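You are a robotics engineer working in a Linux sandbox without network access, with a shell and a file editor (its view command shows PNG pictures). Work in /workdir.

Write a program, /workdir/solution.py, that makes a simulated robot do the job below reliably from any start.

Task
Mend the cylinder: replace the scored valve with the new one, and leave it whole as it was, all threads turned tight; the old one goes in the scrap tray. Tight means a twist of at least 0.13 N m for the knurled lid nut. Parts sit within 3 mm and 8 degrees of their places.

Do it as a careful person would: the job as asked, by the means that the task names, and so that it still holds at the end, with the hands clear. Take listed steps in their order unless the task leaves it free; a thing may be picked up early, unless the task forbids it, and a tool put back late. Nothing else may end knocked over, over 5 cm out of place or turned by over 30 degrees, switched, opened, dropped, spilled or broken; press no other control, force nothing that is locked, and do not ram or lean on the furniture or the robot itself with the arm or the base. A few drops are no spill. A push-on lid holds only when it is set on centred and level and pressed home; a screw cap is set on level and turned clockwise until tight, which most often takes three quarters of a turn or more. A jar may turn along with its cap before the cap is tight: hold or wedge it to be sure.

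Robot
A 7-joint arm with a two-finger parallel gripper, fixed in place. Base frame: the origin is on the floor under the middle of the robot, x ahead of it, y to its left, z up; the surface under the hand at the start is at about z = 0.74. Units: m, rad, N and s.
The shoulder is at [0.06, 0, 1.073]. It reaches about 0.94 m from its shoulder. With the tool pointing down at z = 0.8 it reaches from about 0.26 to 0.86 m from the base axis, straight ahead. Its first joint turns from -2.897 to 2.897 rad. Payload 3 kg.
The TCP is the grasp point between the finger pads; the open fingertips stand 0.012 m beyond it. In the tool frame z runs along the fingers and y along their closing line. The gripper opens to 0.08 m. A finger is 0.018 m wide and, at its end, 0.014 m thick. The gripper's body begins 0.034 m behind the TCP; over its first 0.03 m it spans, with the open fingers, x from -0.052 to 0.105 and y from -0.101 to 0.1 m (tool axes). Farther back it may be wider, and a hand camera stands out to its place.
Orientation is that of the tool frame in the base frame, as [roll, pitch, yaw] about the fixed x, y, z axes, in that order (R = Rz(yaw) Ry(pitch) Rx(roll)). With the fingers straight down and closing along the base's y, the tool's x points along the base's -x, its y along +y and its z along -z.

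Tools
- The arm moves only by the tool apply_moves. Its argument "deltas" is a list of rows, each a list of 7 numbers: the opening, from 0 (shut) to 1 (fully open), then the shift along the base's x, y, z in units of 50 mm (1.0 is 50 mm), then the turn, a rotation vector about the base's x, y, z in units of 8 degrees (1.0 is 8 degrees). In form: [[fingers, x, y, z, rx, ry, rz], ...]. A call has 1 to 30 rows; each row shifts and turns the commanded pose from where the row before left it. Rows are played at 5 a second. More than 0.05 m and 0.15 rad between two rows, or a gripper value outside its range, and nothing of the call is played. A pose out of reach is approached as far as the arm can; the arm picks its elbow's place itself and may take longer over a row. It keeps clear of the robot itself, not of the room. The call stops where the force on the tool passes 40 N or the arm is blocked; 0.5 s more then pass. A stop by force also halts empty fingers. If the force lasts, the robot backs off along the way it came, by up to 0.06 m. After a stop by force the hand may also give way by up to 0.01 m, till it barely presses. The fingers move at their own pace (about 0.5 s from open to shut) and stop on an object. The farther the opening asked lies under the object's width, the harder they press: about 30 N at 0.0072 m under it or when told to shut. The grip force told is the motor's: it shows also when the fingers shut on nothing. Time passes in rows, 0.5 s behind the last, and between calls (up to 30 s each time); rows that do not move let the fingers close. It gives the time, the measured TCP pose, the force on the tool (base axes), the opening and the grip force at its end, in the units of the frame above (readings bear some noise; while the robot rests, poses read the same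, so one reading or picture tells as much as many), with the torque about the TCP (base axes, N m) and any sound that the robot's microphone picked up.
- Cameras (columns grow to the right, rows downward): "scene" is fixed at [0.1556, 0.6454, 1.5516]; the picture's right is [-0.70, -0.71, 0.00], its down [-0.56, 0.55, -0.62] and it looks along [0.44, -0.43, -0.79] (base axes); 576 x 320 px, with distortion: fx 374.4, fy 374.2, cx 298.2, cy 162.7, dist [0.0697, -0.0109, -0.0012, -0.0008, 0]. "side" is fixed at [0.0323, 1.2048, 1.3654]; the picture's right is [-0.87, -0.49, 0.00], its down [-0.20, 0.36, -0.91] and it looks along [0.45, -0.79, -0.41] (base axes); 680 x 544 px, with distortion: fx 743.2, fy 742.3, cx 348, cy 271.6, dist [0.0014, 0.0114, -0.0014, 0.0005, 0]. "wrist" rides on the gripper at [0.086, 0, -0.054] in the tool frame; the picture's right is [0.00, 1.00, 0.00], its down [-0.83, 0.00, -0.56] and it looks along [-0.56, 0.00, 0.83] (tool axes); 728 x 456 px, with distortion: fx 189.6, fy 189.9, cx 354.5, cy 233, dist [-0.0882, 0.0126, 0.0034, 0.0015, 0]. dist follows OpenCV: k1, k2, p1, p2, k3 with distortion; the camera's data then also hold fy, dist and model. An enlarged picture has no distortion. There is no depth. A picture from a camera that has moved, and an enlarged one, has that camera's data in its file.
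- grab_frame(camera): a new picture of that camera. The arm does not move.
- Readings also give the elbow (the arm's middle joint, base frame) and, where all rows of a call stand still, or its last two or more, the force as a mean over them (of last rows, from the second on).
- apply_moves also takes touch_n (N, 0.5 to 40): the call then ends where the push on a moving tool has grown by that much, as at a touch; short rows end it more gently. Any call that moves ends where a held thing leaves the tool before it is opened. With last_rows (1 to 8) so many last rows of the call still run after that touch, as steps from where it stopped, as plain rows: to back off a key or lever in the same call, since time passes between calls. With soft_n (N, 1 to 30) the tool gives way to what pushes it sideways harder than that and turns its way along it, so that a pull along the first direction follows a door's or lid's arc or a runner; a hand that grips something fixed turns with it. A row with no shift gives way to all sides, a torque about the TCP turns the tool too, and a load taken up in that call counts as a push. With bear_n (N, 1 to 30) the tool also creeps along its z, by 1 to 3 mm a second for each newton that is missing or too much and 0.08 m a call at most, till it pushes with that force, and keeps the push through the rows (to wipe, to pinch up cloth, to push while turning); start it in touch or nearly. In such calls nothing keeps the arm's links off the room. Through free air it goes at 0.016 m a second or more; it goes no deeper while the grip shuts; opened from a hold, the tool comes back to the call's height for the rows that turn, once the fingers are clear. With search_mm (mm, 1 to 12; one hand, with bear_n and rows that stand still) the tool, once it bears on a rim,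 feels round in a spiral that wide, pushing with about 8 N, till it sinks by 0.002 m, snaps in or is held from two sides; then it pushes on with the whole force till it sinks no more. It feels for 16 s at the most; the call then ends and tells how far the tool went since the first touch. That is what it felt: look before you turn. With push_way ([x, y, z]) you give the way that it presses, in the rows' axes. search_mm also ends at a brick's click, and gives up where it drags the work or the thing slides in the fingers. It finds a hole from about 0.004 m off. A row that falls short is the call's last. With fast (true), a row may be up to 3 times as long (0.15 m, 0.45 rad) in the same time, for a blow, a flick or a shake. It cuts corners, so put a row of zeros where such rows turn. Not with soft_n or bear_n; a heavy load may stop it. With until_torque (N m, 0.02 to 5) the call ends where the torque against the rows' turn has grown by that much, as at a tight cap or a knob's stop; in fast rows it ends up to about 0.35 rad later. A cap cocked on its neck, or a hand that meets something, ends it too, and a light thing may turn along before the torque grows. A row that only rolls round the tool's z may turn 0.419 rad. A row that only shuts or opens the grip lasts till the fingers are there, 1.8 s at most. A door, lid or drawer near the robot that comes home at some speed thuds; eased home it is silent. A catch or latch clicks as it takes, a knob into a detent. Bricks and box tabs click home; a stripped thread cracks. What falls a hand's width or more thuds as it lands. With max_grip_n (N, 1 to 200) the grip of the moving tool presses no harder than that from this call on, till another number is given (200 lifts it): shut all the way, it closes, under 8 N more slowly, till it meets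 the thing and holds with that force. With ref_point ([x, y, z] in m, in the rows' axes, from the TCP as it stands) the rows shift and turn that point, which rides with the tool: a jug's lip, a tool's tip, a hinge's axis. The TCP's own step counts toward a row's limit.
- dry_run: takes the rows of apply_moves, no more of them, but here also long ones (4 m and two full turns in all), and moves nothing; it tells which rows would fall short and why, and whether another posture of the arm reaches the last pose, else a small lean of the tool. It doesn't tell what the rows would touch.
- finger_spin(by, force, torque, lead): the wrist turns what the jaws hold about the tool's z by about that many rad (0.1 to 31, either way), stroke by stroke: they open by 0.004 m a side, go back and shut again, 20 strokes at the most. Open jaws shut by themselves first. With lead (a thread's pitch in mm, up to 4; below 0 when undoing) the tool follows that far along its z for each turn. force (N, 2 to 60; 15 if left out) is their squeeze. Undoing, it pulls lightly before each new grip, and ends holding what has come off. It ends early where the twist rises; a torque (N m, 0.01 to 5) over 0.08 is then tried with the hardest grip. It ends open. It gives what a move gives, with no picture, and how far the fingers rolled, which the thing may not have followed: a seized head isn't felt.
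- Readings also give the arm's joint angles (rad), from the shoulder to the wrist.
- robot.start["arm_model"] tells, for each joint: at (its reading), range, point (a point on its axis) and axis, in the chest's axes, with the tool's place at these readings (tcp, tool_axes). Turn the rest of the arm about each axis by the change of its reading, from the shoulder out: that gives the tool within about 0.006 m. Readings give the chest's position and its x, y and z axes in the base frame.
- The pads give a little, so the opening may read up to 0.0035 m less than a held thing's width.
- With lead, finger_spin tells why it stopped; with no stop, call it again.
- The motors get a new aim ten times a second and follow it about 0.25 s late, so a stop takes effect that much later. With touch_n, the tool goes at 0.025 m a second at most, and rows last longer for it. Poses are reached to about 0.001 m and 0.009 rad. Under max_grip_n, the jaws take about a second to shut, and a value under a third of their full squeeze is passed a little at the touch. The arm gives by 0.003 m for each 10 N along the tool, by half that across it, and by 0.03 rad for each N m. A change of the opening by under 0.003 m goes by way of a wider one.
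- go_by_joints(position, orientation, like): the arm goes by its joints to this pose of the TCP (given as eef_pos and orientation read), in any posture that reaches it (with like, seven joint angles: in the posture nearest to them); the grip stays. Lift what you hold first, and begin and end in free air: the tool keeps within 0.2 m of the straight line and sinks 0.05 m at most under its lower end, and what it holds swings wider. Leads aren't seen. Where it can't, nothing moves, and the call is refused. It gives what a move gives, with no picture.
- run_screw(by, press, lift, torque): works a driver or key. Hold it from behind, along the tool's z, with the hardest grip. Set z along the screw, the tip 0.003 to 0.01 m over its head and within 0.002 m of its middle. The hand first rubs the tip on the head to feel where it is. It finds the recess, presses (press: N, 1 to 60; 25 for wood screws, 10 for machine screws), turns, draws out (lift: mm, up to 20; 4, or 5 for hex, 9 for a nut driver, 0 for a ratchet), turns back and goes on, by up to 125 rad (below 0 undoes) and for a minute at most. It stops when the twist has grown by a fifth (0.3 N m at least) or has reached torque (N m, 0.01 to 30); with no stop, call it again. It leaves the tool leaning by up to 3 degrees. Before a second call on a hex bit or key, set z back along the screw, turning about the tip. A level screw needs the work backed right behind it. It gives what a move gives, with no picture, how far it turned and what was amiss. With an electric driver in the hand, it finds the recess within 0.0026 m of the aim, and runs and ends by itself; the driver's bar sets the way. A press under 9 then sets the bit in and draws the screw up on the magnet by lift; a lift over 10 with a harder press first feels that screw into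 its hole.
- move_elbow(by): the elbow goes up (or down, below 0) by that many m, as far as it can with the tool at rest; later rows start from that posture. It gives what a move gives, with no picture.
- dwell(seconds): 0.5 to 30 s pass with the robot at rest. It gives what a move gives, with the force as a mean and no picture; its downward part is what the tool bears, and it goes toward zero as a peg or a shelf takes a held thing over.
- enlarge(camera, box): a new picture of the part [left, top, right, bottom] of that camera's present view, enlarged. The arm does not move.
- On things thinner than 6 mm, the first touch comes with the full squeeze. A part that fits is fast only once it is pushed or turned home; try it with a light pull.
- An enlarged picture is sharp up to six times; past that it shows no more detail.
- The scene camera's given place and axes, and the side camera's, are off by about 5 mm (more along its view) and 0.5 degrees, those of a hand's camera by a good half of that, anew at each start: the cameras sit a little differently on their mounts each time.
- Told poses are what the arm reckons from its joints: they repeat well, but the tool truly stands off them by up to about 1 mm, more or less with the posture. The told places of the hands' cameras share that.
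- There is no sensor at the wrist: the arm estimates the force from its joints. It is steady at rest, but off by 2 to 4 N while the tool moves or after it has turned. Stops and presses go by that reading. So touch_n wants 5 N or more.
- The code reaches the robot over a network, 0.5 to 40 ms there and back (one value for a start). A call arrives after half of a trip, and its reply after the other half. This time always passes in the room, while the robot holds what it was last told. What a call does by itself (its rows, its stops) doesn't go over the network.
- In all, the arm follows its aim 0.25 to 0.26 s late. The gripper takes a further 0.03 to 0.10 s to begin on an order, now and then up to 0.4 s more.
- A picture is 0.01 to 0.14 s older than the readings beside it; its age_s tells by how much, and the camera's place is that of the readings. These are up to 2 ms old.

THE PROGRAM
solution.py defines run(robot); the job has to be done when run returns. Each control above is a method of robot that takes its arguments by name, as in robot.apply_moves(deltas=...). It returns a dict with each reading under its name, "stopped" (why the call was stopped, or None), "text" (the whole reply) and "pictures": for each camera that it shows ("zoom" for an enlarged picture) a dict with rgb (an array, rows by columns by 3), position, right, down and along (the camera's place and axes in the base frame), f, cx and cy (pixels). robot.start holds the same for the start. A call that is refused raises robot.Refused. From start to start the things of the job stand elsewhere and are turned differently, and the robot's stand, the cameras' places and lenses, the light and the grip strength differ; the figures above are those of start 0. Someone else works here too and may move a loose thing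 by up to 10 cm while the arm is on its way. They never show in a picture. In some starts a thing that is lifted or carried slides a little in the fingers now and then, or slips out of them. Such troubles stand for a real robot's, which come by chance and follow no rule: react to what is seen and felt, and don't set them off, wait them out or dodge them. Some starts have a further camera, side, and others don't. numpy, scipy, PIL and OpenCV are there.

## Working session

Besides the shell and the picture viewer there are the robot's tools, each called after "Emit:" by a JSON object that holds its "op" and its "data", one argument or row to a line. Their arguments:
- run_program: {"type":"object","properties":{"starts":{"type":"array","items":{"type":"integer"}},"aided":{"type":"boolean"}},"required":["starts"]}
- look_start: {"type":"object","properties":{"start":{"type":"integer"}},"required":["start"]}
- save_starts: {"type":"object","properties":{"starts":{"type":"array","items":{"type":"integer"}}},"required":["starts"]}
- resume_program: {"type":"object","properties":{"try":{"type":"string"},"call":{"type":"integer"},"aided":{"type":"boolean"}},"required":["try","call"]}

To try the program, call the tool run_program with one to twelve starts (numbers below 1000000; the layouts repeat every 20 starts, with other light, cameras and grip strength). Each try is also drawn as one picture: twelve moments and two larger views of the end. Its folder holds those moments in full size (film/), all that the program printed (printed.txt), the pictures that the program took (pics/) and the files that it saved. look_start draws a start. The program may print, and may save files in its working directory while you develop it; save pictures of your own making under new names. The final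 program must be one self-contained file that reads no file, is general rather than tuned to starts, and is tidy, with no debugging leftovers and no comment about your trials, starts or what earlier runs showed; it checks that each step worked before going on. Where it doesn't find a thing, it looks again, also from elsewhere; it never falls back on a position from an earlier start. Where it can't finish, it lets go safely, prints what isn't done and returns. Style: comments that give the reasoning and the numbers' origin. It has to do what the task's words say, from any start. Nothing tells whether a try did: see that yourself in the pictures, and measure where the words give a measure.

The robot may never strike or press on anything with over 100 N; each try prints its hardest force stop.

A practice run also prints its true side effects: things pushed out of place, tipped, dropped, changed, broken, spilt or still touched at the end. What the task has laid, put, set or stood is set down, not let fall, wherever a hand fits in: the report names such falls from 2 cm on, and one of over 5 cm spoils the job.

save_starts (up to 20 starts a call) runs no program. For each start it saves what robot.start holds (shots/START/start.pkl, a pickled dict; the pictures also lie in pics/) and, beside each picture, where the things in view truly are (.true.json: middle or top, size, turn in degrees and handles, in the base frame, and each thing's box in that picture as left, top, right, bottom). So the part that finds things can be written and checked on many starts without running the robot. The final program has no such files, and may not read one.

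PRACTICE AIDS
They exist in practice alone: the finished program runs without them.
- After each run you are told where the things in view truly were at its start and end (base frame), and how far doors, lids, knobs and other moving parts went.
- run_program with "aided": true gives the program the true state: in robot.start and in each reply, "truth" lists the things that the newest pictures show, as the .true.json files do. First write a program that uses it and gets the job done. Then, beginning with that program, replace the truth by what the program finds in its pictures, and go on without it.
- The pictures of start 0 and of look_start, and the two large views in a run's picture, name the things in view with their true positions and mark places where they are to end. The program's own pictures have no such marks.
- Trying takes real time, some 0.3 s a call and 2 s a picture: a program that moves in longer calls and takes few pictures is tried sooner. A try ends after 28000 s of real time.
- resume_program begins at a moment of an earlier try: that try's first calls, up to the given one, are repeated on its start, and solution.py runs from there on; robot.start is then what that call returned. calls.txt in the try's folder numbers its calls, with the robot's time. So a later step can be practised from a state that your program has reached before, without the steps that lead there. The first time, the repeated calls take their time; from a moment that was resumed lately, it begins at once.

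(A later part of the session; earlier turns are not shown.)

```bash
cd /workdir && cat src/c_vision.py
```

```text
# ---------------------------------------------------------------- seeing

class View:
    """A picture without distortion, and the camera that took it."""

    def __init__(self, picture, mount_error=np.eye(4), screens=()):
        self.rgb, self.f = picture["rgb"], picture["f"]
        self.centre = np.array([picture["cx"], picture["cy"]])
        self.told = np.eye(4)
        axes = np.column_stack([picture[k] for k in ("right", "down", "along")])
        self.told[:3, :3] = Rotation.from_matrix(axes).as_matrix()
        self.told[:3, 3] = picture["position"]
        self.camera = self.told @ mount_error
        self.screens = list(screens)    # (shape, pose) of what may stand in the way
        if "dist" in picture:
            K = np.array([[self.f, 0, picture["cx"]], [0, self.f, picture["cy"]], [0, 0, 1]])
            self.rgb = cv2.undistort(self.rgb, K, np.array(picture["dist"], float))
        self.slopes = slopes(self.rgb)

    def without(self, shape):
        """The same view, in which that shape hides nothing."""
        view = copy.copy(self)
        view.screens = [screen for screen in self.screens if screen[0] is not shape]
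        return view

    def project(self, points):
        p = apply(inv(self.camera), points)
        return self.centre + self.f * p[..., :2] / np.maximum(p[..., 2:], 1e-3)

    def on_plane(self, pixels, z):
        xy = (np.asarray(pixels, float) - self.centre) / self.f
        ray = np.concatenate([xy, np.ones_like(xy[..., :1])], -1) @ self.camera[:3, :3].T
        return self.camera[:3, 3] + ray * (z - self.camera[2, 3]) / ray[..., 2:]

    def pixel_size(self, point):
        return max(apply(inv(self.camera), point)[2], 0.02) / self.f

    def sees(self, points):
        pixels = self.project(points)
        seen = np.all((pixels > 3) & (pixels < np.array(self.rgb.shape[1::-1]) - 4), -1)
        for shape, T in self.screens:
            seen &= ~shape.hides(T, points, self.camera[:3, 3])
        return seen

    def colours(self, points):
        """Hue (degrees), saturation and value (0 to 1) at those points that are seen."""
        pixels = self.project(points[self.sees(points)])
        if len(pixels) == 0:
            return np.zeros((3, 1))
        return hsv(sample(self.rgb, pixels[None]))[:, 0]


def sample(image, pixels):
    return cv2.remap(image, pixels.astype(np.float32), None, cv2.INTER_LINEAR,
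                     borderMode=cv2.BORDER_REPLICATE)


def hsv(rgb):
    return np.moveaxis(cv2.cvtColor(rgb.astype(np.float32) / 255, cv2.COLOR_RGB2HSV), -1, 0)


def slopes(rgb):
    """Gradients of the colours' logarithms: an edge is as strong in shade as in sun."""
    image = cv2.GaussianBlur(np.log(rgb.astype(np.float32) + 20), (0, 0), 0.9)
    return cv2.Scharr(image, -1, 1, 0) / 32, cv2.Scharr(image, -1, 0, 1) / 32


def edge_strength(gx, gy, nx, ny):
    """0 to 1: how clearly the colour changes along the normal, and only along it.

    Wood grain and sensor noise stay under 0.01 a pixel; the parts' edges pass 0.03.
    """
    slope = np.maximum(norm(gx * nx + gy * ny) - 1.5 * norm(gy * nx - gx * ny), 0)
    return slope ** 2 / (slope ** 2 + 0.02 ** 2), slope


def match_edges(view, shape, T, reach):
    """For each seen edge point of a shape, the picture's edge within reach (m) of it.

    Returns the points (shape's frame), their normals and matches in the picture,
    and the strength of each match.
    """
    local, along = shape.outline(apply(inv(T), view.camera[:3, 3]))
    seen = view.sees(apply(T, local))
    local, along = local[seen], along[seen]
    if len(local) < 10:
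        return np.zeros((0, 3)), np.zeros((0, 2)), np.zeros((0, 2)), np.zeros(0)
    pixels = view.project(apply(T, local))
    tangent = view.project(apply(T, local + 0.1 * MM * along)) - pixels
    normal = tangent[:, ::-1] * [1, -1] / (norm(tangent)[:, None] + 1e-9)
    span = max(reach / view.pixel_size(T[:3, 3]), 1.5)
    steps = np.linspace(-span, span, 2 * int(np.ceil(max(span, 6))) + 1)
    probes = pixels[:, None] + steps[:, None] * normal[:, None]
    gx, gy = (sample(g, probes) for g in view.slopes)
    strength, slope = edge_strength(gx, gy, normal[:, None, :1], normal[:, None, 1:])
    peak = (slope[:, 1:-1] >= slope[:, :-2]) & (slope[:, 1:-1] > slope[:, 2:])
    merit = peak * strength[:, 1:-1] * (1 - 0.5 * (steps[1:-1] / span) ** 2)
    rows, best = np.arange(len(local)), merit.argmax(1) + 1
    before, top, after = (slope[rows, best + k] for k in (-1, 0, 1))
    vertex = np.clip((after - before) / (2 * (2 * top - before - after) + 1e-9), -0.5, 0.5)
    found = pixels + (steps[best] + vertex * (steps[1] - steps[0]))[:, None] * normal
    return local, normal, found, strength[rows, best] * peak[rows, best - 1]


def robust_step(residuals, count, weights, scale, stiffness, pull=0.0):
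    """Gauss-Newton from zero for count unknowns; misses beyond scale lose their say."""
    r = residuals(np.zeros(count))
    J = np.column_stack([(residuals(1e-5 * e) - r) / 1e-5 for e in np.eye(count)])
    x = np.zeros(count)
    for _ in range(4):
        w = weights / (1 + ((r + J @ x) / scale) ** 2) ** 2
        x = -np.linalg.solve(J.T @ (w[:, None] * J) + np.diag(stiffness),
                             J.T @ (w * r) + stiffness * pull)
    return x


ON_BENCH = (0, 1, 5)            # what a fit may change, of x, y, z and the turns about them
UPRIGHT = (0, 1, 2, 5)
FREE = (0, 1, 2, 3, 4, 5)


def nudged(T, x, freedom, axes=np.eye(3)):
    change = np.zeros(6)
    change[list(freedom)] = x
    moved = pose(turn=axes @ change[3:]) @ T
    moved[:3, 3] = T[:3, 3] + axes @ change[:3]
    return moved


def support(view, shape, T):
    """The share of a shape's edges in view that the picture shows within 0.45 mm."""
    strength = match_edges(view, shape, T, 0.45 * MM)[3]
    return strength.sum() / max(len(strength), 0.15 * len(shape.points))


def edge_length(view, shape, T):
    """The mm of edge that a pose explains, less those that it wrongly expects.

    A plain side of a thing matches some of the edges of its other sides, so that the
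    support alone cannot tell which way up it lies.
    """
    local, _, _, strength = match_edges(view, shape, T, 0.45 * MM)
    cells = np.round(view.project(apply(T, local)) * view.pixel_size(T[:3, 3]) / MM)
    _, cell, count = np.unique(cells, axis=0, return_inverse=True, return_counts=True)
    return np.sum((2 * strength - 1) / count[cell.ravel()])


def fit(views, shape, T, freedom, reaches=(2, 1.5, 1, 0.7, 0.5, 0.5), axes=np.eye(3)):
    """Draws a pose onto the pictures' edges (reaches in mm); gives it and its support."""
    for reach in reaches:
        matches = [match_edges(view, shape, T, reach * MM) for view in views]
        sizes = [view.pixel_size(T[:3, 3]) for view in views]

        def misses(x):
            moved = nudged(T, x, freedom, axes)
            return np.concatenate([size * np.sum((view.project(apply(moved, p)) - q) * n, 1)
                                   for view, size, (p, n, q, _) in zip(views, sizes, matches)])

        weights = np.concatenate([m[3] for m in matches])
        damping = np.array([0.02, 0.02, 0.02, 1e-5, 1e-5, 1e-5])[list(freedom)]
        scale = max(0.7 * reach * MM, min(sizes))
        T = nudged(T, robust_step(misses, len(freedom), weights, scale, damping), freedom, axes)
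    return T, np.mean([support(view, shape, T) for view in views])


def polish(view, shape, T, freedom):
    """A bright bevel has two edges and a fit may take the wrong one: tries beside it too."""
    return max((fit([view], shape, shifted(T, (x, y, 0)), freedom, (0.5, 0.5))
                for x, y in itertools.product((0, 0.7 * MM, -0.7 * MM), repeat=2)), key=by_support)


def by_support(found):
    return found[1]


def calibrate(views, shape, T, freedom):
    """Finds how the wrist camera truly sits, from views of one thing from all round.

    A mount error turns with the wrist while the thing stays, so the two can be told
    apart. Returns the error, the thing's pose and the views' median support.
    """
    error = np.zeros(6)
    # The mount is off by about 3 mm and 0.3 degrees; misses are counted in pixels.
    stiffness = np.r_[np.full(3, 0.003 ** -2), np.full(3, 0.005 ** -2), np.ones(len(freedom))] * 9

    def mount(e):
        for view in views:
            view.camera = view.told @ pose(e[:3], e[3:])

    # The first matches come from each view's own fit, which absorbs the mount error.
    mount(error)
    own = [max((fit([view], shape, guess, UPRIGHT) for guess in search(view, shape, T, 0.015)),
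               key=by_support, default=(T, 0))[0] for view in views]
    for reach in (0.6, 0.8, 0.5, 0.4, 0.4):
        matches = [match_edges(view, shape, S, reach * MM) for view, S in zip(views, own)]

        def misses(x):
            mount(error + x[:6])
            moved = nudged(T, x[6:], freedom)
            return np.concatenate([np.sum((view.project(apply(moved, p)) - q) * n, 1)
                                   for view, (p, n, q, _) in zip(views, matches)])

        x = robust_step(misses, len(stiffness), np.concatenate([m[3] for m in matches]),
                        1.5 if own[0] is T else 100, stiffness,
                        np.r_[error, np.zeros(len(freedom))])
        error, T = error + x[:6], nudged(T, x[6:], freedom)
        mount(error)
        own = [T] * len(views)
    return pose(error[:3], error[3:]), T, np.median([support(view, shape, T) for view in views])


def plan_view(view, middle, radius, cell):
    """The picture redrawn on the level plane through middle, and that grid's points."""
    ticks = np.arange(-int(radius / cell), int(radius / cell) + 1) * cell
    x, y = np.meshgrid(ticks, ticks)
    grid = np.stack([x, y, 0 * x], -1) + middle
    shrink = cell / view.pixel_size(middle)
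    rgb = cv2.GaussianBlur(view.rgb, (0, 0), 0.4 * shrink) if shrink > 1.3 else view.rgb
    return sample(rgb, view.project(grid)), grid


def search(view, shape, T, radius, count=3):
    """The likeliest poses of a shape lying as T does, but anywhere within radius, at any yaw.

    Redrawn on the plane of the shape's top, that face looks the same everywhere, so one
    template for each yaw can be slid over maps of the edges in twelve directions.
    """
    top = apply(T, shape.points)[:, 2].max() if shape.face is None else T[2, 3] + shape.face
    middle = np.r_[T[:2, 3], top]
    cell = max(shape.radius / 45, radius / 300, 0.6 * view.pixel_size(middle))
    near, margin = int(radius / cell), int(1.6 * shape.radius / cell) + 2
    gx, gy = slopes(plan_view(view, middle, (near + margin + 0.5) * cell, cell)[0])
    maps = [cv2.blur(cv2.dilate(edge_strength(0.6 * gx, 0.6 * gy, np.float32(np.cos(a)),
                                              np.float32(np.sin(a)))[0], None), (3, 3))
            for a in np.arange(12) * np.pi / 12]
    size = 2 * near + 1
    best, best_yaw = np.zeros((size, size), np.float32), np.zeros((size, size))
    for yaw in np.arange(0, shape.symmetry if abs(T[2, 2]) > 0.9 else 2 * np.pi, np.radians(5)):
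        turned = nudged(T, [yaw], [5])
        local, along = shape.outline(apply(inv(turned), view.camera[:3, 3]))
        points, ahead = apply(turned, local), apply(turned, local + MM * along)
        keep = np.flatnonzero(abs(points[:, 2] - top) < (MM if radius > 0.04 else 1))
        keep = keep[::len(keep) // 100 + 1]
        points, ahead = (view.on_plane(view.project(p[keep]), top) for p in (points, ahead))
        bins = np.round(np.arctan2(*(ahead - points)[:, 1::-1].T) * 12 / np.pi + 6).astype(int) % 12
        cells = np.clip(np.round((points - middle)[:, :2] / cell).astype(int), -margin, margin)
        score = np.zeros_like(best)
        for (i, j), b in zip(cells + margin, bins):
            score += maps[b][j:j + size, i:i + size]
        score /= max(len(bins), 1)
        best_yaw[score > best] = yaw
        best = np.maximum(best, score)
    peaks = np.argwhere((best == ndimage.maximum_filter(best, int(0.5 * shape.radius / cell) + 2))
                        & (best > 0.2))
    peaks = sorted(map(tuple, peaks), key=lambda p: -best[p])[:count]
    return [nudged(T, [(i - near) * cell, (j - near) * cell, best_yaw[j, i]], ON_BENCH)
            for j, i in peaks]


def green_spots(view, z):
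    """Where the picture's largest green patches are, if they lie at height z."""
    hue, saturation, value = hsv(view.rgb)
    green = (abs(hue - 125) < 40) & (saturation > 0.45) & (value > 0.1)
    labels, _ = ndimage.label(ndimage.binary_dilation(green, iterations=2))
    largest = np.argsort(-np.bincount(labels.ravel())[1:])[:5] + 1
    return [view.on_plane(np.argwhere(labels == k).mean(0)[::-1], z) for k in largest]


def lone_spots(view, middle):
    """Where small things may lie, whichever way up; the clear and near ones first.

    Such a thing has a colour found nowhere on a ring 30 mm round it, as rims and corners do not.
    """
    plan, grid = plan_view(view, middle, 0.42, 2 * MM)
    image = cv2.GaussianBlur(np.log(plan + np.float32(20)), (0, 0), 1)
    odd = np.inf
    for a in np.radians(np.arange(0, 360, 6)):
        neighbour = np.roll(image, (round(15 * np.cos(a)), round(15 * np.sin(a))), (0, 1))
        odd = np.minimum(odd, norm(image - neighbour))
    odd = cv2.GaussianBlur(odd * view.sees(grid), (0, 0), 3)
    peaks = (odd == ndimage.maximum_filter(odd, 11)) & (odd > 0.08)
    return grid[peaks][np.argsort(-odd[peaks] / (0.1 + norm(grid[peaks] - middle)))]


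def card_foot(view, origin):
    """The pose of the card's foot: a 0.42 m line behind origin where wood turns to white."""
    along = np.arange(-0.45, 0.45, 0.01)
    sides = [[(x, y, 0) for x in along] for y in (0.006, -0.006)]
    best, foot = 0.15, None
    for yaw, back in itertools.product(np.radians(range(-24, 25)), np.arange(0.1, 0.3, 0.003)):
        T = origin @ level((0, -back, 0), yaw)
        colours = np.log(sample(view.rgb, view.project(apply(T, sides))) + 20.0)
        warmth = colours[..., 0] - colours[..., 2]
        step = np.clip(warmth[0] - warmth[1], -0.3, 0.3)
        score = ndimage.uniform_filter1d(step, 42, mode="constant")
        if score.max() > best:
            best, foot = score.max(), T @ pose((along[score.argmax()], 0, 0))
    return foot


def bare_ground(view, middle):
    """Points of the largest edgeless area round middle, and how far each is from an edge.

    Wood grain and shadows change the colours' logarithms by up to 0.1 in 4 mm, things by 0.3.
    """
    cell = 4 * MM
    plan, grid = plan_view(view, middle, 0.32, cell)
    labels, _ = ndimage.label((np.hypot(*map(norm, slopes(plan))) < 0.17) & view.sees(grid))
    bare = labels == np.bincount(labels.ravel())[1:].argmax() + 1
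    room = ndimage.distance_transform_edt(np.pad(bare, 1))[1:-1, 1:-1] * cell
    return grid[::3, ::3].reshape(-1, 3), room[::3, ::3].ravel()
```

```bash
cd /workdir && cat src/d_arm.py src/e_bench.py
```

```text
# ---------------------------------------------------------------- the arm

SHOULDER = np.array([0.06, 0.0, 1.073])
FINGERTIP = 0.012               # beyond the TCP
PAD = 0.009                     # half a finger's width
WIDEST = 0.08
FINGERS_DOWN = pose(turn=(0, np.pi, 0))


def hand_pose(at, yaw, lean=0.0, roll=0.0):
    """The camera looks along yaw and the jaws close across it; a lean over 0 lifts the camera."""
    return level(at, yaw) @ pose(turn=(roll, 0, 0)) @ pose(turn=(0, lean, 0)) @ FINGERS_DOWN


def heading(T):
    """The yaw of a pose as hand_pose counts it, read from its y axis."""
    return np.arctan2(-T[0, 1], T[1, 1])


def bearing(point):
    return np.arctan2(point[1] - SHOULDER[1], point[0] - SHOULDER[0])


def wrist_turn(T):
    """About how far joint 7 is from the middle of its range; its ends are at 2.86 rad."""
    return wrap(heading(T) - bearing(T[:3, 3]) - np.pi / 4)


def wrist_point(T):
    """By the arm's model: 0.207 m behind the TCP, then 0.088 m toward the shoulder."""
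    flange = T[:3, 3] - 0.207 * T[:3, 2]
    inward = np.cross(np.cross(T[:3, 2], SHOULDER - flange), T[:3, 2])
    return flange + 0.088 * inward / norm(inward)


def hand_shape(width):
    """What hides things from the wrist camera: pads, fingers and body, in the tool's frame."""
    shape, half = Shape(), width / 2 / MM
    for side in (-1, 1):
        shape.solid((-10.5, side * (half + 0.7), -10), (10.5, side * (half + 16), 12.3))
        shape.solid((-12, side * (half + 7), -34), (12, side * (half + 28), -6))
    return shape.solid((-25, -106, -110), (25, 106, -30))


@functools.cache
def hand_skin(width):
    """Points on all of the hand, with some mm to spare; measured in pictures of it."""
    shape = hand_shape(width).solid((-56, -20, -90), (-25, 20, -43))    # box opposite the camera
    shape.solid((74, -25, -95), (117, 25, -50))                         # camera
    return shape.solid((-70, -70, -260), (70, 70, -110)).skin(3 * MM)   # flange and its handle


def rows_between(poses, opening):
    return np.array([[opening / WIDEST, *(B - A)[:3, 3] / 0.05, *turn_between(A, B) / np.radians(8)]
                     for A, B in itertools.pairwise(poses)]).tolist()


class Arm:
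    def __init__(self, robot):
        self.robot = robot
        self.reading = robot.start
        self.aim = self.tool            # the commanded pose, from which rows count
        self.opening = WIDEST
        self.lenses = robot.start["pictures"]
        self.mount = inv(self.tool) @ View(self.lenses["wrist"]).told
        self.mount_error = np.eye(4)

    @property
    def tool(self):
        turn = Rotation.from_euler("xyz", self.reading["orientation"])
        return pose(self.reading["eef_pos"], turn.as_rotvec())

    @property
    def width(self):
        return self.reading["grip_width"]

    def play(self, poses, **options):
        """Sends the hand through the poses, one a row. False if it ended short of the last."""
        for first in range(0, len(poses), 30):
            batch = [self.aim, *poses[first:first + 30]]
            rows = rows_between(batch, self.opening)
            self.reading = self.robot.apply_moves(deltas=rows, **options)
            self.aim = batch[-1]
            if self.reading["stopped"] or "out of reach" in self.reading["text"]:
                self.aim = self.tool
                if "left the tool" in self.reading["text"]:
                    raise Setback("it slipped out of the fingers")
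                return False
        return True

    def path(self, start, goal, step):
        """A straight line; the hand turns the way round that joint 7 allows."""
        swing = wrap(bearing(goal[:3, 3]) - bearing(start[:3, 3]))
        joint = -np.pi / 4 - self.reading["joint angles"][6]
        yaw = swing + wrap(joint + wrist_turn(goal) - wrist_turn(start)) - joint
        lean = turn_between(start, level((0, 0, 0), -yaw) @ goal)
        shift = (goal - start)[:3, 3]
        count = int(max(norm(shift) / step, (abs(yaw) + norm(lean)) / 0.14)) + 1
        poses = []
        for s in np.arange(1, count + 1) / count:
            T = level((0, 0, 0), s * yaw) @ pose(turn=s * lean) @ start
            T[:3, 3] = start[:3, 3] + s * shift
            poses.append(T)
        return poses

    def reaches(self, stops):
        """Whether the arm could go through these poses from where it is."""
        poses = [self.aim]
        for stop in stops:
            leg = self.path(poses[-1], stop, 0.1)
            poses += [*leg[:-1:len(leg) // 8 + 1], stop]
        return "fall short" not in self.robot.dry_run(deltas=rows_between(poses, WIDEST))["text"]

    def move(self, goal, step=0.04):
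        if not self.play(self.path(self.aim, goal, step)):
            raise Setback("the arm was stopped on its way")

    def feel(self, goal, force=6):
        """Moves slowly to goal; True if something was touched on the way."""
        return not self.play(self.path(self.aim, goal, 0.002), touch_n=force)

    def feel_round(self):
        """Bears lightly and feels round; True once the held part is in a recess or on a pin."""
        self.play([self.aim] * 2, bear_n=4, search_mm=3)
        self.aim = self.tool
        return "held from two sides" in self.reading["text"]

    def settle(self, goal):
        """Joint friction leaves a move about 1 mm off; feeding the reading back halves that."""
        for gain in (0.8, 0.6, 0.4, 0.4):
            off = (goal - self.tool)[:3, 3]
            if norm(off[:2]) < 0.35 * MM and abs(off[2]) < 0.5 * MM:
                return
            self.play([shifted(self.aim, gain * np.clip(off, -0.002, 0.002))])

    def grip(self, opening):
        self.opening = min(opening, WIDEST)
        self.play([self.aim])

    def spin(self, turns, **thread):
        """Turns a nut with the hardest grip; gives the reason if that ended early, else ''."""
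        left, stop = 2 * np.pi * turns, None
        while abs(left) > 0.3 and not stop:         # a call ends after a minute
            # The pads slip at 0.1 to 0.25 N m, by the grip's strength, so 0.6 sets no limit.
            self.reading = self.robot.finger_spin(by=float(np.clip(left, -31, 31)), force=40,
                                                  torque=0.6, **thread)
            stop, rolled = self.reading["stopped"], self.reading["fingers rolled"]
            left = left - rolled if abs(rolled) > 0.1 else 0
        self.aim = self.tool
        self.opening = 0 if self.reading["grasp_force"] > 5 else self.width
        return stop or ""

    def look(self, point=None, radius=None, camera="wrist"):
        """A whole picture, or an enlarged one of what lies within radius of a point."""
        # Pictures are older than their readings, so the hand must have come to rest.
        self.reading = self.robot.dwell(seconds=0.5)
        if point is None:
            picture = self.robot.grab_frame(camera=camera)["pictures"][camera]
        else:
            box = self.box_round(point, radius, camera)
            picture = self.robot.enlarge(camera=camera, box=box)["pictures"]["zoom"]
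        if camera != "wrist":
            return View(picture)
        # The camera's told place is up to 1 mm at odds with the TCP's, which moves count from.
        picture = {**picture, "position": (self.tool @ self.mount)[:3, 3]}
        return View(picture, self.mount_error, [(hand_shape(self.width), self.tool)])

    def box_round(self, point, radius, camera):
        """The part of the raw picture to enlarge; more than six times shows nothing more."""
        lens = self.lenses[camera]
        eye = self.tool @ self.mount @ self.mount_error if camera == "wrist" else View(lens).told
        p = apply(inv(eye), point)
        depth = max(p[2], 0.02)
        xy = p[:2] / depth
        r2 = min(xy @ xy, 4)
        k1, k2 = lens.get("dist", (0, 0))[:2]
        middle = [lens["cx"], lens["cy"]] + lens["f"] * xy * (1 + k1 * r2 + k2 * r2 ** 2)
        whole = np.array(lens["rgb"].shape[1::-1])
        half = whole / 2 * np.clip(2 * lens["f"] * radius / depth / whole[1], 1 / 6, 1)
        middle = np.clip(middle, half, whole - half)
        return np.r_[middle - half, middle + half].round().astype(int).tolist()


# ---------------------------------------------------------------- finding things

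BENCH_HEIGHT = 0.74             # as told; measured anew once the cylinder is found
OVERVIEW = 0.3                  # TCP above the bench for wide views; the card is 0.265 high
SURE = 0.65                     # right poses have a support over 0.7, wrong ones under 0.6


class Part:
    def __init__(self, name, shape, place, tip_gap, entry, brass=None, has_glands=False):
        self.name, self.shape = name, shape
        self.place = pose(np.array(place) * MM)     # where it belongs, in the cylinder's frame
        self.tip_gap = tip_gap * MM                 # fingertips above its foot when it is gripped
        self.entry = entry * MM                     # this far above its place it is still free
        self.brass = brass                          # tells the two valves apart
        self.has_glands = has_glands                # they stick out from the middle of its ends
        self.is_round = shape.symmetry < np.pi
        self.is_small = shape.radius < 0.03
        self.pose = None                            # where it was last seen or felt
        self.bad_grasps = []

    def looks(self, view, T):
        """Whether the colours at T suit the part. Brass is a full yellow, or it glares.

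        Only the top counts, as the sides mirror the ground. It is over 0.65 brass-like on
        brass parts; on the scored valve, black with bright scores, under 0.35.
        """
        points = apply(T, self.shape.points)
        top = points[points[:, 2] > points[:, 2].max() - 0.003]
        hue, saturation, value = view.colours(0.75 * top + 0.25 * top.mean(0))
        brass = np.mean((abs(hue - 45) < 27) & (saturation * value > 0.15) | (value > 0.85))
        return self.brass is None or self.brass == (brass > 0.5)


class Bench:
    """What stands where, and the looks that find it out."""

    def __init__(self, arm, parts):
        self.arm, self.parts = arm, parts
        self.fixtures = {BENCH: pose(UP * BENCH_HEIGHT)}

    @property
    def cylinder(self):
        """Its y axis points to the robot's side of the bench."""
        return self.fixtures[BODY]

    @property
    def height(self):
        return self.fixtures[BENCH][2, 3]

    def solids(self, but=None):
        known = [part for part in self.parts if part.pose is not None and part is not but]
        return [*self.fixtures.items(), *((part.shape, part.pose) for part in known)]

    def hides(self, points, eye, but):
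        return np.any([shape.hides(T, points, eye) for shape, T in self.solids(but)], 0)

    def covers(self, points, but):
        """Which points lie in or under something."""
        return self.hides(points, points + UP, but)

    def touches(self, points, but):
        return any(shape.hides(T, some, some + UP).any()
                   for some in (points[::23], points) for shape, T in self.solids(but))

    def look(self, point=None, radius=None, at=None):
        view = self.arm.look(point, radius)
        view.screens += self.solids(but=at)
        return view

    def rise_to_view(self, point, yaw):
        """Takes the hand high over a point, or as near to it as the arm reaches up there."""
        out = (point - SHOULDER) * [1, 1, 0]
        z = self.height + OVERVIEW
        goal = hand_pose(SHOULDER + out * np.clip(norm(out), 0.35, 0.72) / norm(out), yaw)
        goal = nudged(goal, [np.clip(wrist_turn(goal), -2.1, 2.1) - wrist_turn(goal)], [5])
        self.arm.move(at_height(self.arm.aim, max(z, self.arm.aim[2, 3])))
        self.arm.move(at_height(goal, z))

    def overviews(self, point, at=None):
        """Wide views of a point from the front, the side and the back, then from farther off."""
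        C = self.cylinder
        for x, y, turn in ((0, 0.05, -1), (0.04, 0, 0), (0, 0, 1), (0.18, 0.05, -1),
                           (-0.18, 0.05, -1), (0, 0.2, -1), (0, -0.12, 1)):
            self.rise_to_view(point + C[:3, :3] @ (x, y, 0), yaw_of(C) + turn * np.pi / 2)
            yield self.look(at=at)

    def spot_cylinder(self, camera):
        """The cylinder's rough pose in one camera's view, or None. The card has green too."""
        z = self.height + PORT_FACE
        for point in green_spots(self.arm.look(camera=camera), z):
            view = self.arm.look(point, 0.12, camera)
            for guess in search(view, WHOLE, pose(point), 0.08):
                T, share = fit([view], WHOLE, guess, UPRIGHT if camera == "wrist" else ON_BENCH)
                if share > 0.6:
                    return aligned(T, level(point, bearing(point) + np.pi / 2), np.pi)
        return None

    def find_cylinder(self):
        for camera in sorted(self.arm.lenses):
            if (T := self.spot_cylinder(camera)) is not None:
                return T
        for yaw in (0.0, 0.6, 1.2, -0.6, -1.2):
            self.rise_to_view(apply(level(SHOULDER, yaw), (0.55, 0, 0)), yaw)
            if (T := self.spot_cylinder("wrist")) is not None:
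                return T
        raise Failed("the cylinder is not to be seen")

    def measure_cylinder(self):
        """Finds the cylinder, and with it how the wrist camera truly sits."""
        arm, C = self.arm, self.find_cylinder()
        self.rise_to_view(apply(C, (0, 0.08, 0)), yaw_of(C) - np.pi / 2)
        views = [arm.look(apply(C, UP * LID_TOP), 0.06)]
        for at, turn in (((0, 0, 0.083), -1), ((0, 0, 0.083), 0), ((0, 0, 0.083), 1),
                         ((0.06, 0.02, 0.15), 0.5), ((0, 0.08, 0.12), 0)):
            for guess in search(views[-1], WHOLE, C, 0.03, count=1):
                C = aligned(fit(views[-1:], WHOLE, guess, ON_BENCH)[0], C, np.pi)
            arm.move(hand_pose(apply(C, at), yaw_of(C) + turn * np.pi / 2))
            views.append(arm.look(apply(C, UP * LID_TOP), 0.05))
        _, C, share = calibrate(views, WHOLE, C, UPRIGHT)
        if share < SURE:
            raise Failed("the close views of the cylinder do not agree")
        # The pictures leave its height some mm in doubt; a light touch on the lid settles that.
        arm.opening = 0
        above = hand_pose(apply(C, UP * (LID_TOP + FINGERTIP + 0.012)), yaw_of(C))
        arm.move(shifted(above, UP * 0.025))
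        arm.move(above)
        touched = arm.feel(shifted(above, -UP * 0.022), force=5)
        felt = arm.tool[2, 3] - FINGERTIP - LID_TOP
        arm.move(shifted(above, UP * 0.025))
        arm.opening = WIDEST
        if touched and abs(felt - C[2, 3]) < 0.008:
            C = at_height(C, felt)
        arm.mount_error, C, _ = calibrate(views, WHOLE, C, ON_BENCH)
        self.fixtures = {BODY: C, BENCH: shifted(C, -UP * PORT_FACE)}

    def mounted(self):
        """The parts that are on the cylinder, the uppermost first."""
        return [part for part in self.parts if part.pose is not None
                and norm((part.pose - self.cylinder @ part.place)[:3, 3]) < 0.006]

    def cylinder_in(self, view, radius):
        """The cylinder's pose in a view, by its uppermost wide face; None if it isn't seen."""
        covers = [(part.shape, part.place) for part in self.mounted() if not part.is_small]
        shape, place = covers[0] if covers else (BODY, np.eye(4))
        view, expected = view.without(shape), self.cylinder @ place
        guesses = [expected, *search(view, shape, expected, radius)]
        T, share = max((fit([view], shape, guess, ON_BENCH) for guess in guesses),
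                       key=lambda found: edge_length(view, shape, found[0]))
        # That it still stands within 3 mm of where it stood takes less proof than a new place.
        needed = 0.45 if norm((T - expected)[:3, 3]) < 0.003 else 0.6
        return aligned(T, expected, np.pi) @ inv(place) if share > needed else None

    def sight_cylinder(self, radius=0.03):
        """Measures it again: it is not bolted down, and told poses vary with the posture."""
        view = self.look(apply(self.cylinder, UP * 0.015), 0.02 + radius)
        C = self.cylinder_in(view, radius)
        if C is not None:
            for part in self.mounted():
                part.pose = C @ inv(self.cylinder) @ part.pose
            self.fixtures[BODY] = C
        return C is not None

    def survey(self):
        """Notes what the hand must keep clear of, and where parts can be laid down."""
        ground = self.fixtures[BENCH]
        self.rise_to_view(apply(ground, (0, 0.08, 0)), yaw_of(ground) - np.pi / 2)
        view = self.look()
        if (foot := card_foot(view, ground)) is not None:
            self.fixtures[CARD] = foot @ pose(turn=(CARD_LEAN, 0, 0))
        self.spots, self.room = bare_ground(view, apply(ground, UP * MM))
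        self.spot_tray(view, PARTS_TRAY, ground[:3, 3])
        if not self.spot_tray(view, SCRAP_TRAY, ground[:3, 3]):
            self.find_scrap_tray(ground[:3, 3])

    def spot_tray(self, view, shape, near):
        """The scrap tray is a strong yellow (hue 45) and the parts tray blue (hue 212)."""
        hue, saturation = (45, 0.6) if shape is SCRAP_TRAY else (212, 0.3)
        for guess in search(view, shape, at_height(pose(near), self.height + 0.004), 0.4, count=4):
            T, share = fit([view], shape, guess, ON_BENCH, (6, 4, 3, 2, 2))
            seen = np.median(view.colours(apply(T, shape.points * [0.7, 0.7, 0])), 1)
            if share > 0.4 and abs(seen[0] - hue) < 20 and seen[1] > saturation:
                self.fixtures[shape] = T
                return True
        return False

    def find_scrap_tray(self, near):
        self.fixtures.pop(SCRAP_TRAY, None)
        views = itertools.chain([self.look()], self.overviews(near))
        if not any(self.spot_tray(view, SCRAP_TRAY, near) for view in views):
            raise Failed("the scrap tray is not to be seen")
        return self.fixtures[SCRAP_TRAY]

    def ground(self, points, but):
        """The height of the top of whatever stands at these points, found by halving."""
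        z = np.full(len(points), self.height + 0.06)
        for step in 0.032 / 2 ** np.arange(11):
            z += np.where(self.covers(np.column_stack([points[:, :2], z]), but), step, -step)
        return z

    def clearance(self, part, T):
        """How far the part's lowest point would be above what is under most of it."""
        ground = self.ground(apply(T, part.shape.points[::8] * 0.7), part)
        return apply(T, part.shape.points)[:, 2].min() - np.median(ground)

    def matches(self, view, part, near, radius):
        """Poses that the part may have within radius of a pose, each with a weight.

        One view judges distance and lean poorly, so poses at rest on a surface count most.
        """
        shape, pixel = part.shape, view.project(near[:3, 3])
        around = near[:3, 3] + radius * np.array([*itertools.product((-1, 0, 1), (-1, 0, 1), [0])])
        resting = []
        for ground, rest in itertools.product(np.unique(self.ground(around, part)), shape.rests):
            at = view.on_plane(pixel, ground - apply(rest, shape.points)[:, 2].min())
            resting += [fit([view], shape, guess, ON_BENCH)
                        for guess in search(view, shape, pose(at) @ rest, radius, count=2)]
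        resting.append(fit([view], shape, shifted(near, -UP * self.clearance(part, near)), ON_BENCH))
        resting = [polish(view, shape, T, ON_BENCH)
                   for T, share in sorted(resting, key=by_support, reverse=True)[:5] if share > 0.35]
        for T, share in resting:
            if share > SURE and abs(self.clearance(part, T)) < MM:
                yield T, share, 1.0
        place = self.cylinder @ part.place
        if norm((place - near)[:2, 3]) < 1.5 * radius:      # it may hang on the studs
            for height in np.arange(0.002, part.entry, 0.003):
                T, _ = fit([view], shape, shifted(place, UP * height), [2])
                T, share = fit([view], shape, T, ON_BENCH, (1, 0.7, 0.5))
                if share > SURE and T[2, 3] > place[2, 3] + 0.0018:
                    yield T, share, 1.0
        flips = shape.rests[:1] if part.is_small else shape.rests
        for start, flip in itertools.product((near, *(T for T, _ in resting[:3])), flips):
            T, share = fit([view], shape, start @ flip, FREE, (3, 2, 1.5, 1, 0.7, 0.5, 0.5))
            # Propped on something, it may be off the ground by as much as its lean makes up.
            gap = self.clearance(part, T)
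            slack = 0.0015 + 0.5 * shape.radius * abs(np.sin(2 * lean_of(T)))
            if share > SURE + 0.1 and (abs(gap) < slack or lean_of(T) < 0.2 and 0 < gap < 0.04):
                yield T, share, 0.7

    def recognise(self, part, near, radius):
        """Looks closely for the part; gives the best match's support and pose, or 0 and None."""
        shape = part.shape
        view = self.look(near[:3, 3], shape.radius + radius, at=part)
        best, found = 30, (0, None)         # chance matches on the cylinder explain up to 25 mm
        for T, share, weight in self.matches(view, part, near, radius):
            merit = weight * edge_length(view, shape, T)
            if merit > best and part.looks(view, T) and not self.is_other(view, T[:3, 3], part):
                if part.is_round and abs(T[2, 2]) < 0.98:
                    T = T @ pose(turn=(0, 0, np.arctan2(-T[2, 1], -T[2, 0])))   # y level, to grip
                elif lean_of(T) < 0.5:
                    T = aligned(T, near, shape.symmetry)
                best, found = merit, (share, T)
        return found

    def is_other(self, view, point, part):
        """Whether what is seen at this point is another small part, known to lie there."""
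        return part.is_small and any(
            norm(view.on_plane(view.project(point), other.pose[2, 3]) - other.pose[:3, 3]) < 0.011
            and not self.covers(other.pose[:3, 3] + UP * 0.012, other)
            for other in self.parts if other is not part and other.is_small and other.pose is not None)

    def sight(self, part):
        """Whether the part is about where it should be, as seen from where the hand is."""
        _, T = self.recognise(part, part.pose, 0.012)
        if T is not None:
            part.pose = T
        return T is not None

    def find(self, part):
        """Searches round where the part last was, or else round the cylinder."""
        last = self.cylinder if part.pose is None else part.pose
        middle = np.r_[last[:2, 3], self.height + part.shape.size[2] / 2]
        best = 0
        for view in self.overviews(middle, at=part):
            # The cylinder does not screen here, since the part may lie on top of it.
            view.screens = [view.screens[0]] + [s for s in view.screens if s[0] is CARD]
            points = [p for p in lone_spots(view, middle) if not self.is_other(view, p, part)][:8]
            if not part.is_small:
                points[:0] = [T[:3, 3] for T in search(view, part.shape, pose(middle), 0.3)]
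            for point in [*points, (self.cylinder @ part.place)[:3, 3]]:
                # It lies where the line of sight first comes down on something.
                ray = np.array([view.on_plane(view.project(point), self.height + z)
                                for z in np.arange(0.12, -0.002, -MM)])
                at = ray[self.covers(ray - UP * part.shape.size[2] / 2, part).argmax()]
                share, T = self.recognise(part, level(at, yaw_of(last)),
                                          0.02 if part.is_small else 0.039)
                if share > best:
                    best, part.pose = share, T
                if best > SURE + 0.1:
                    return
        if not best:
            raise Failed(f"the {part.name} is not to be seen")
```

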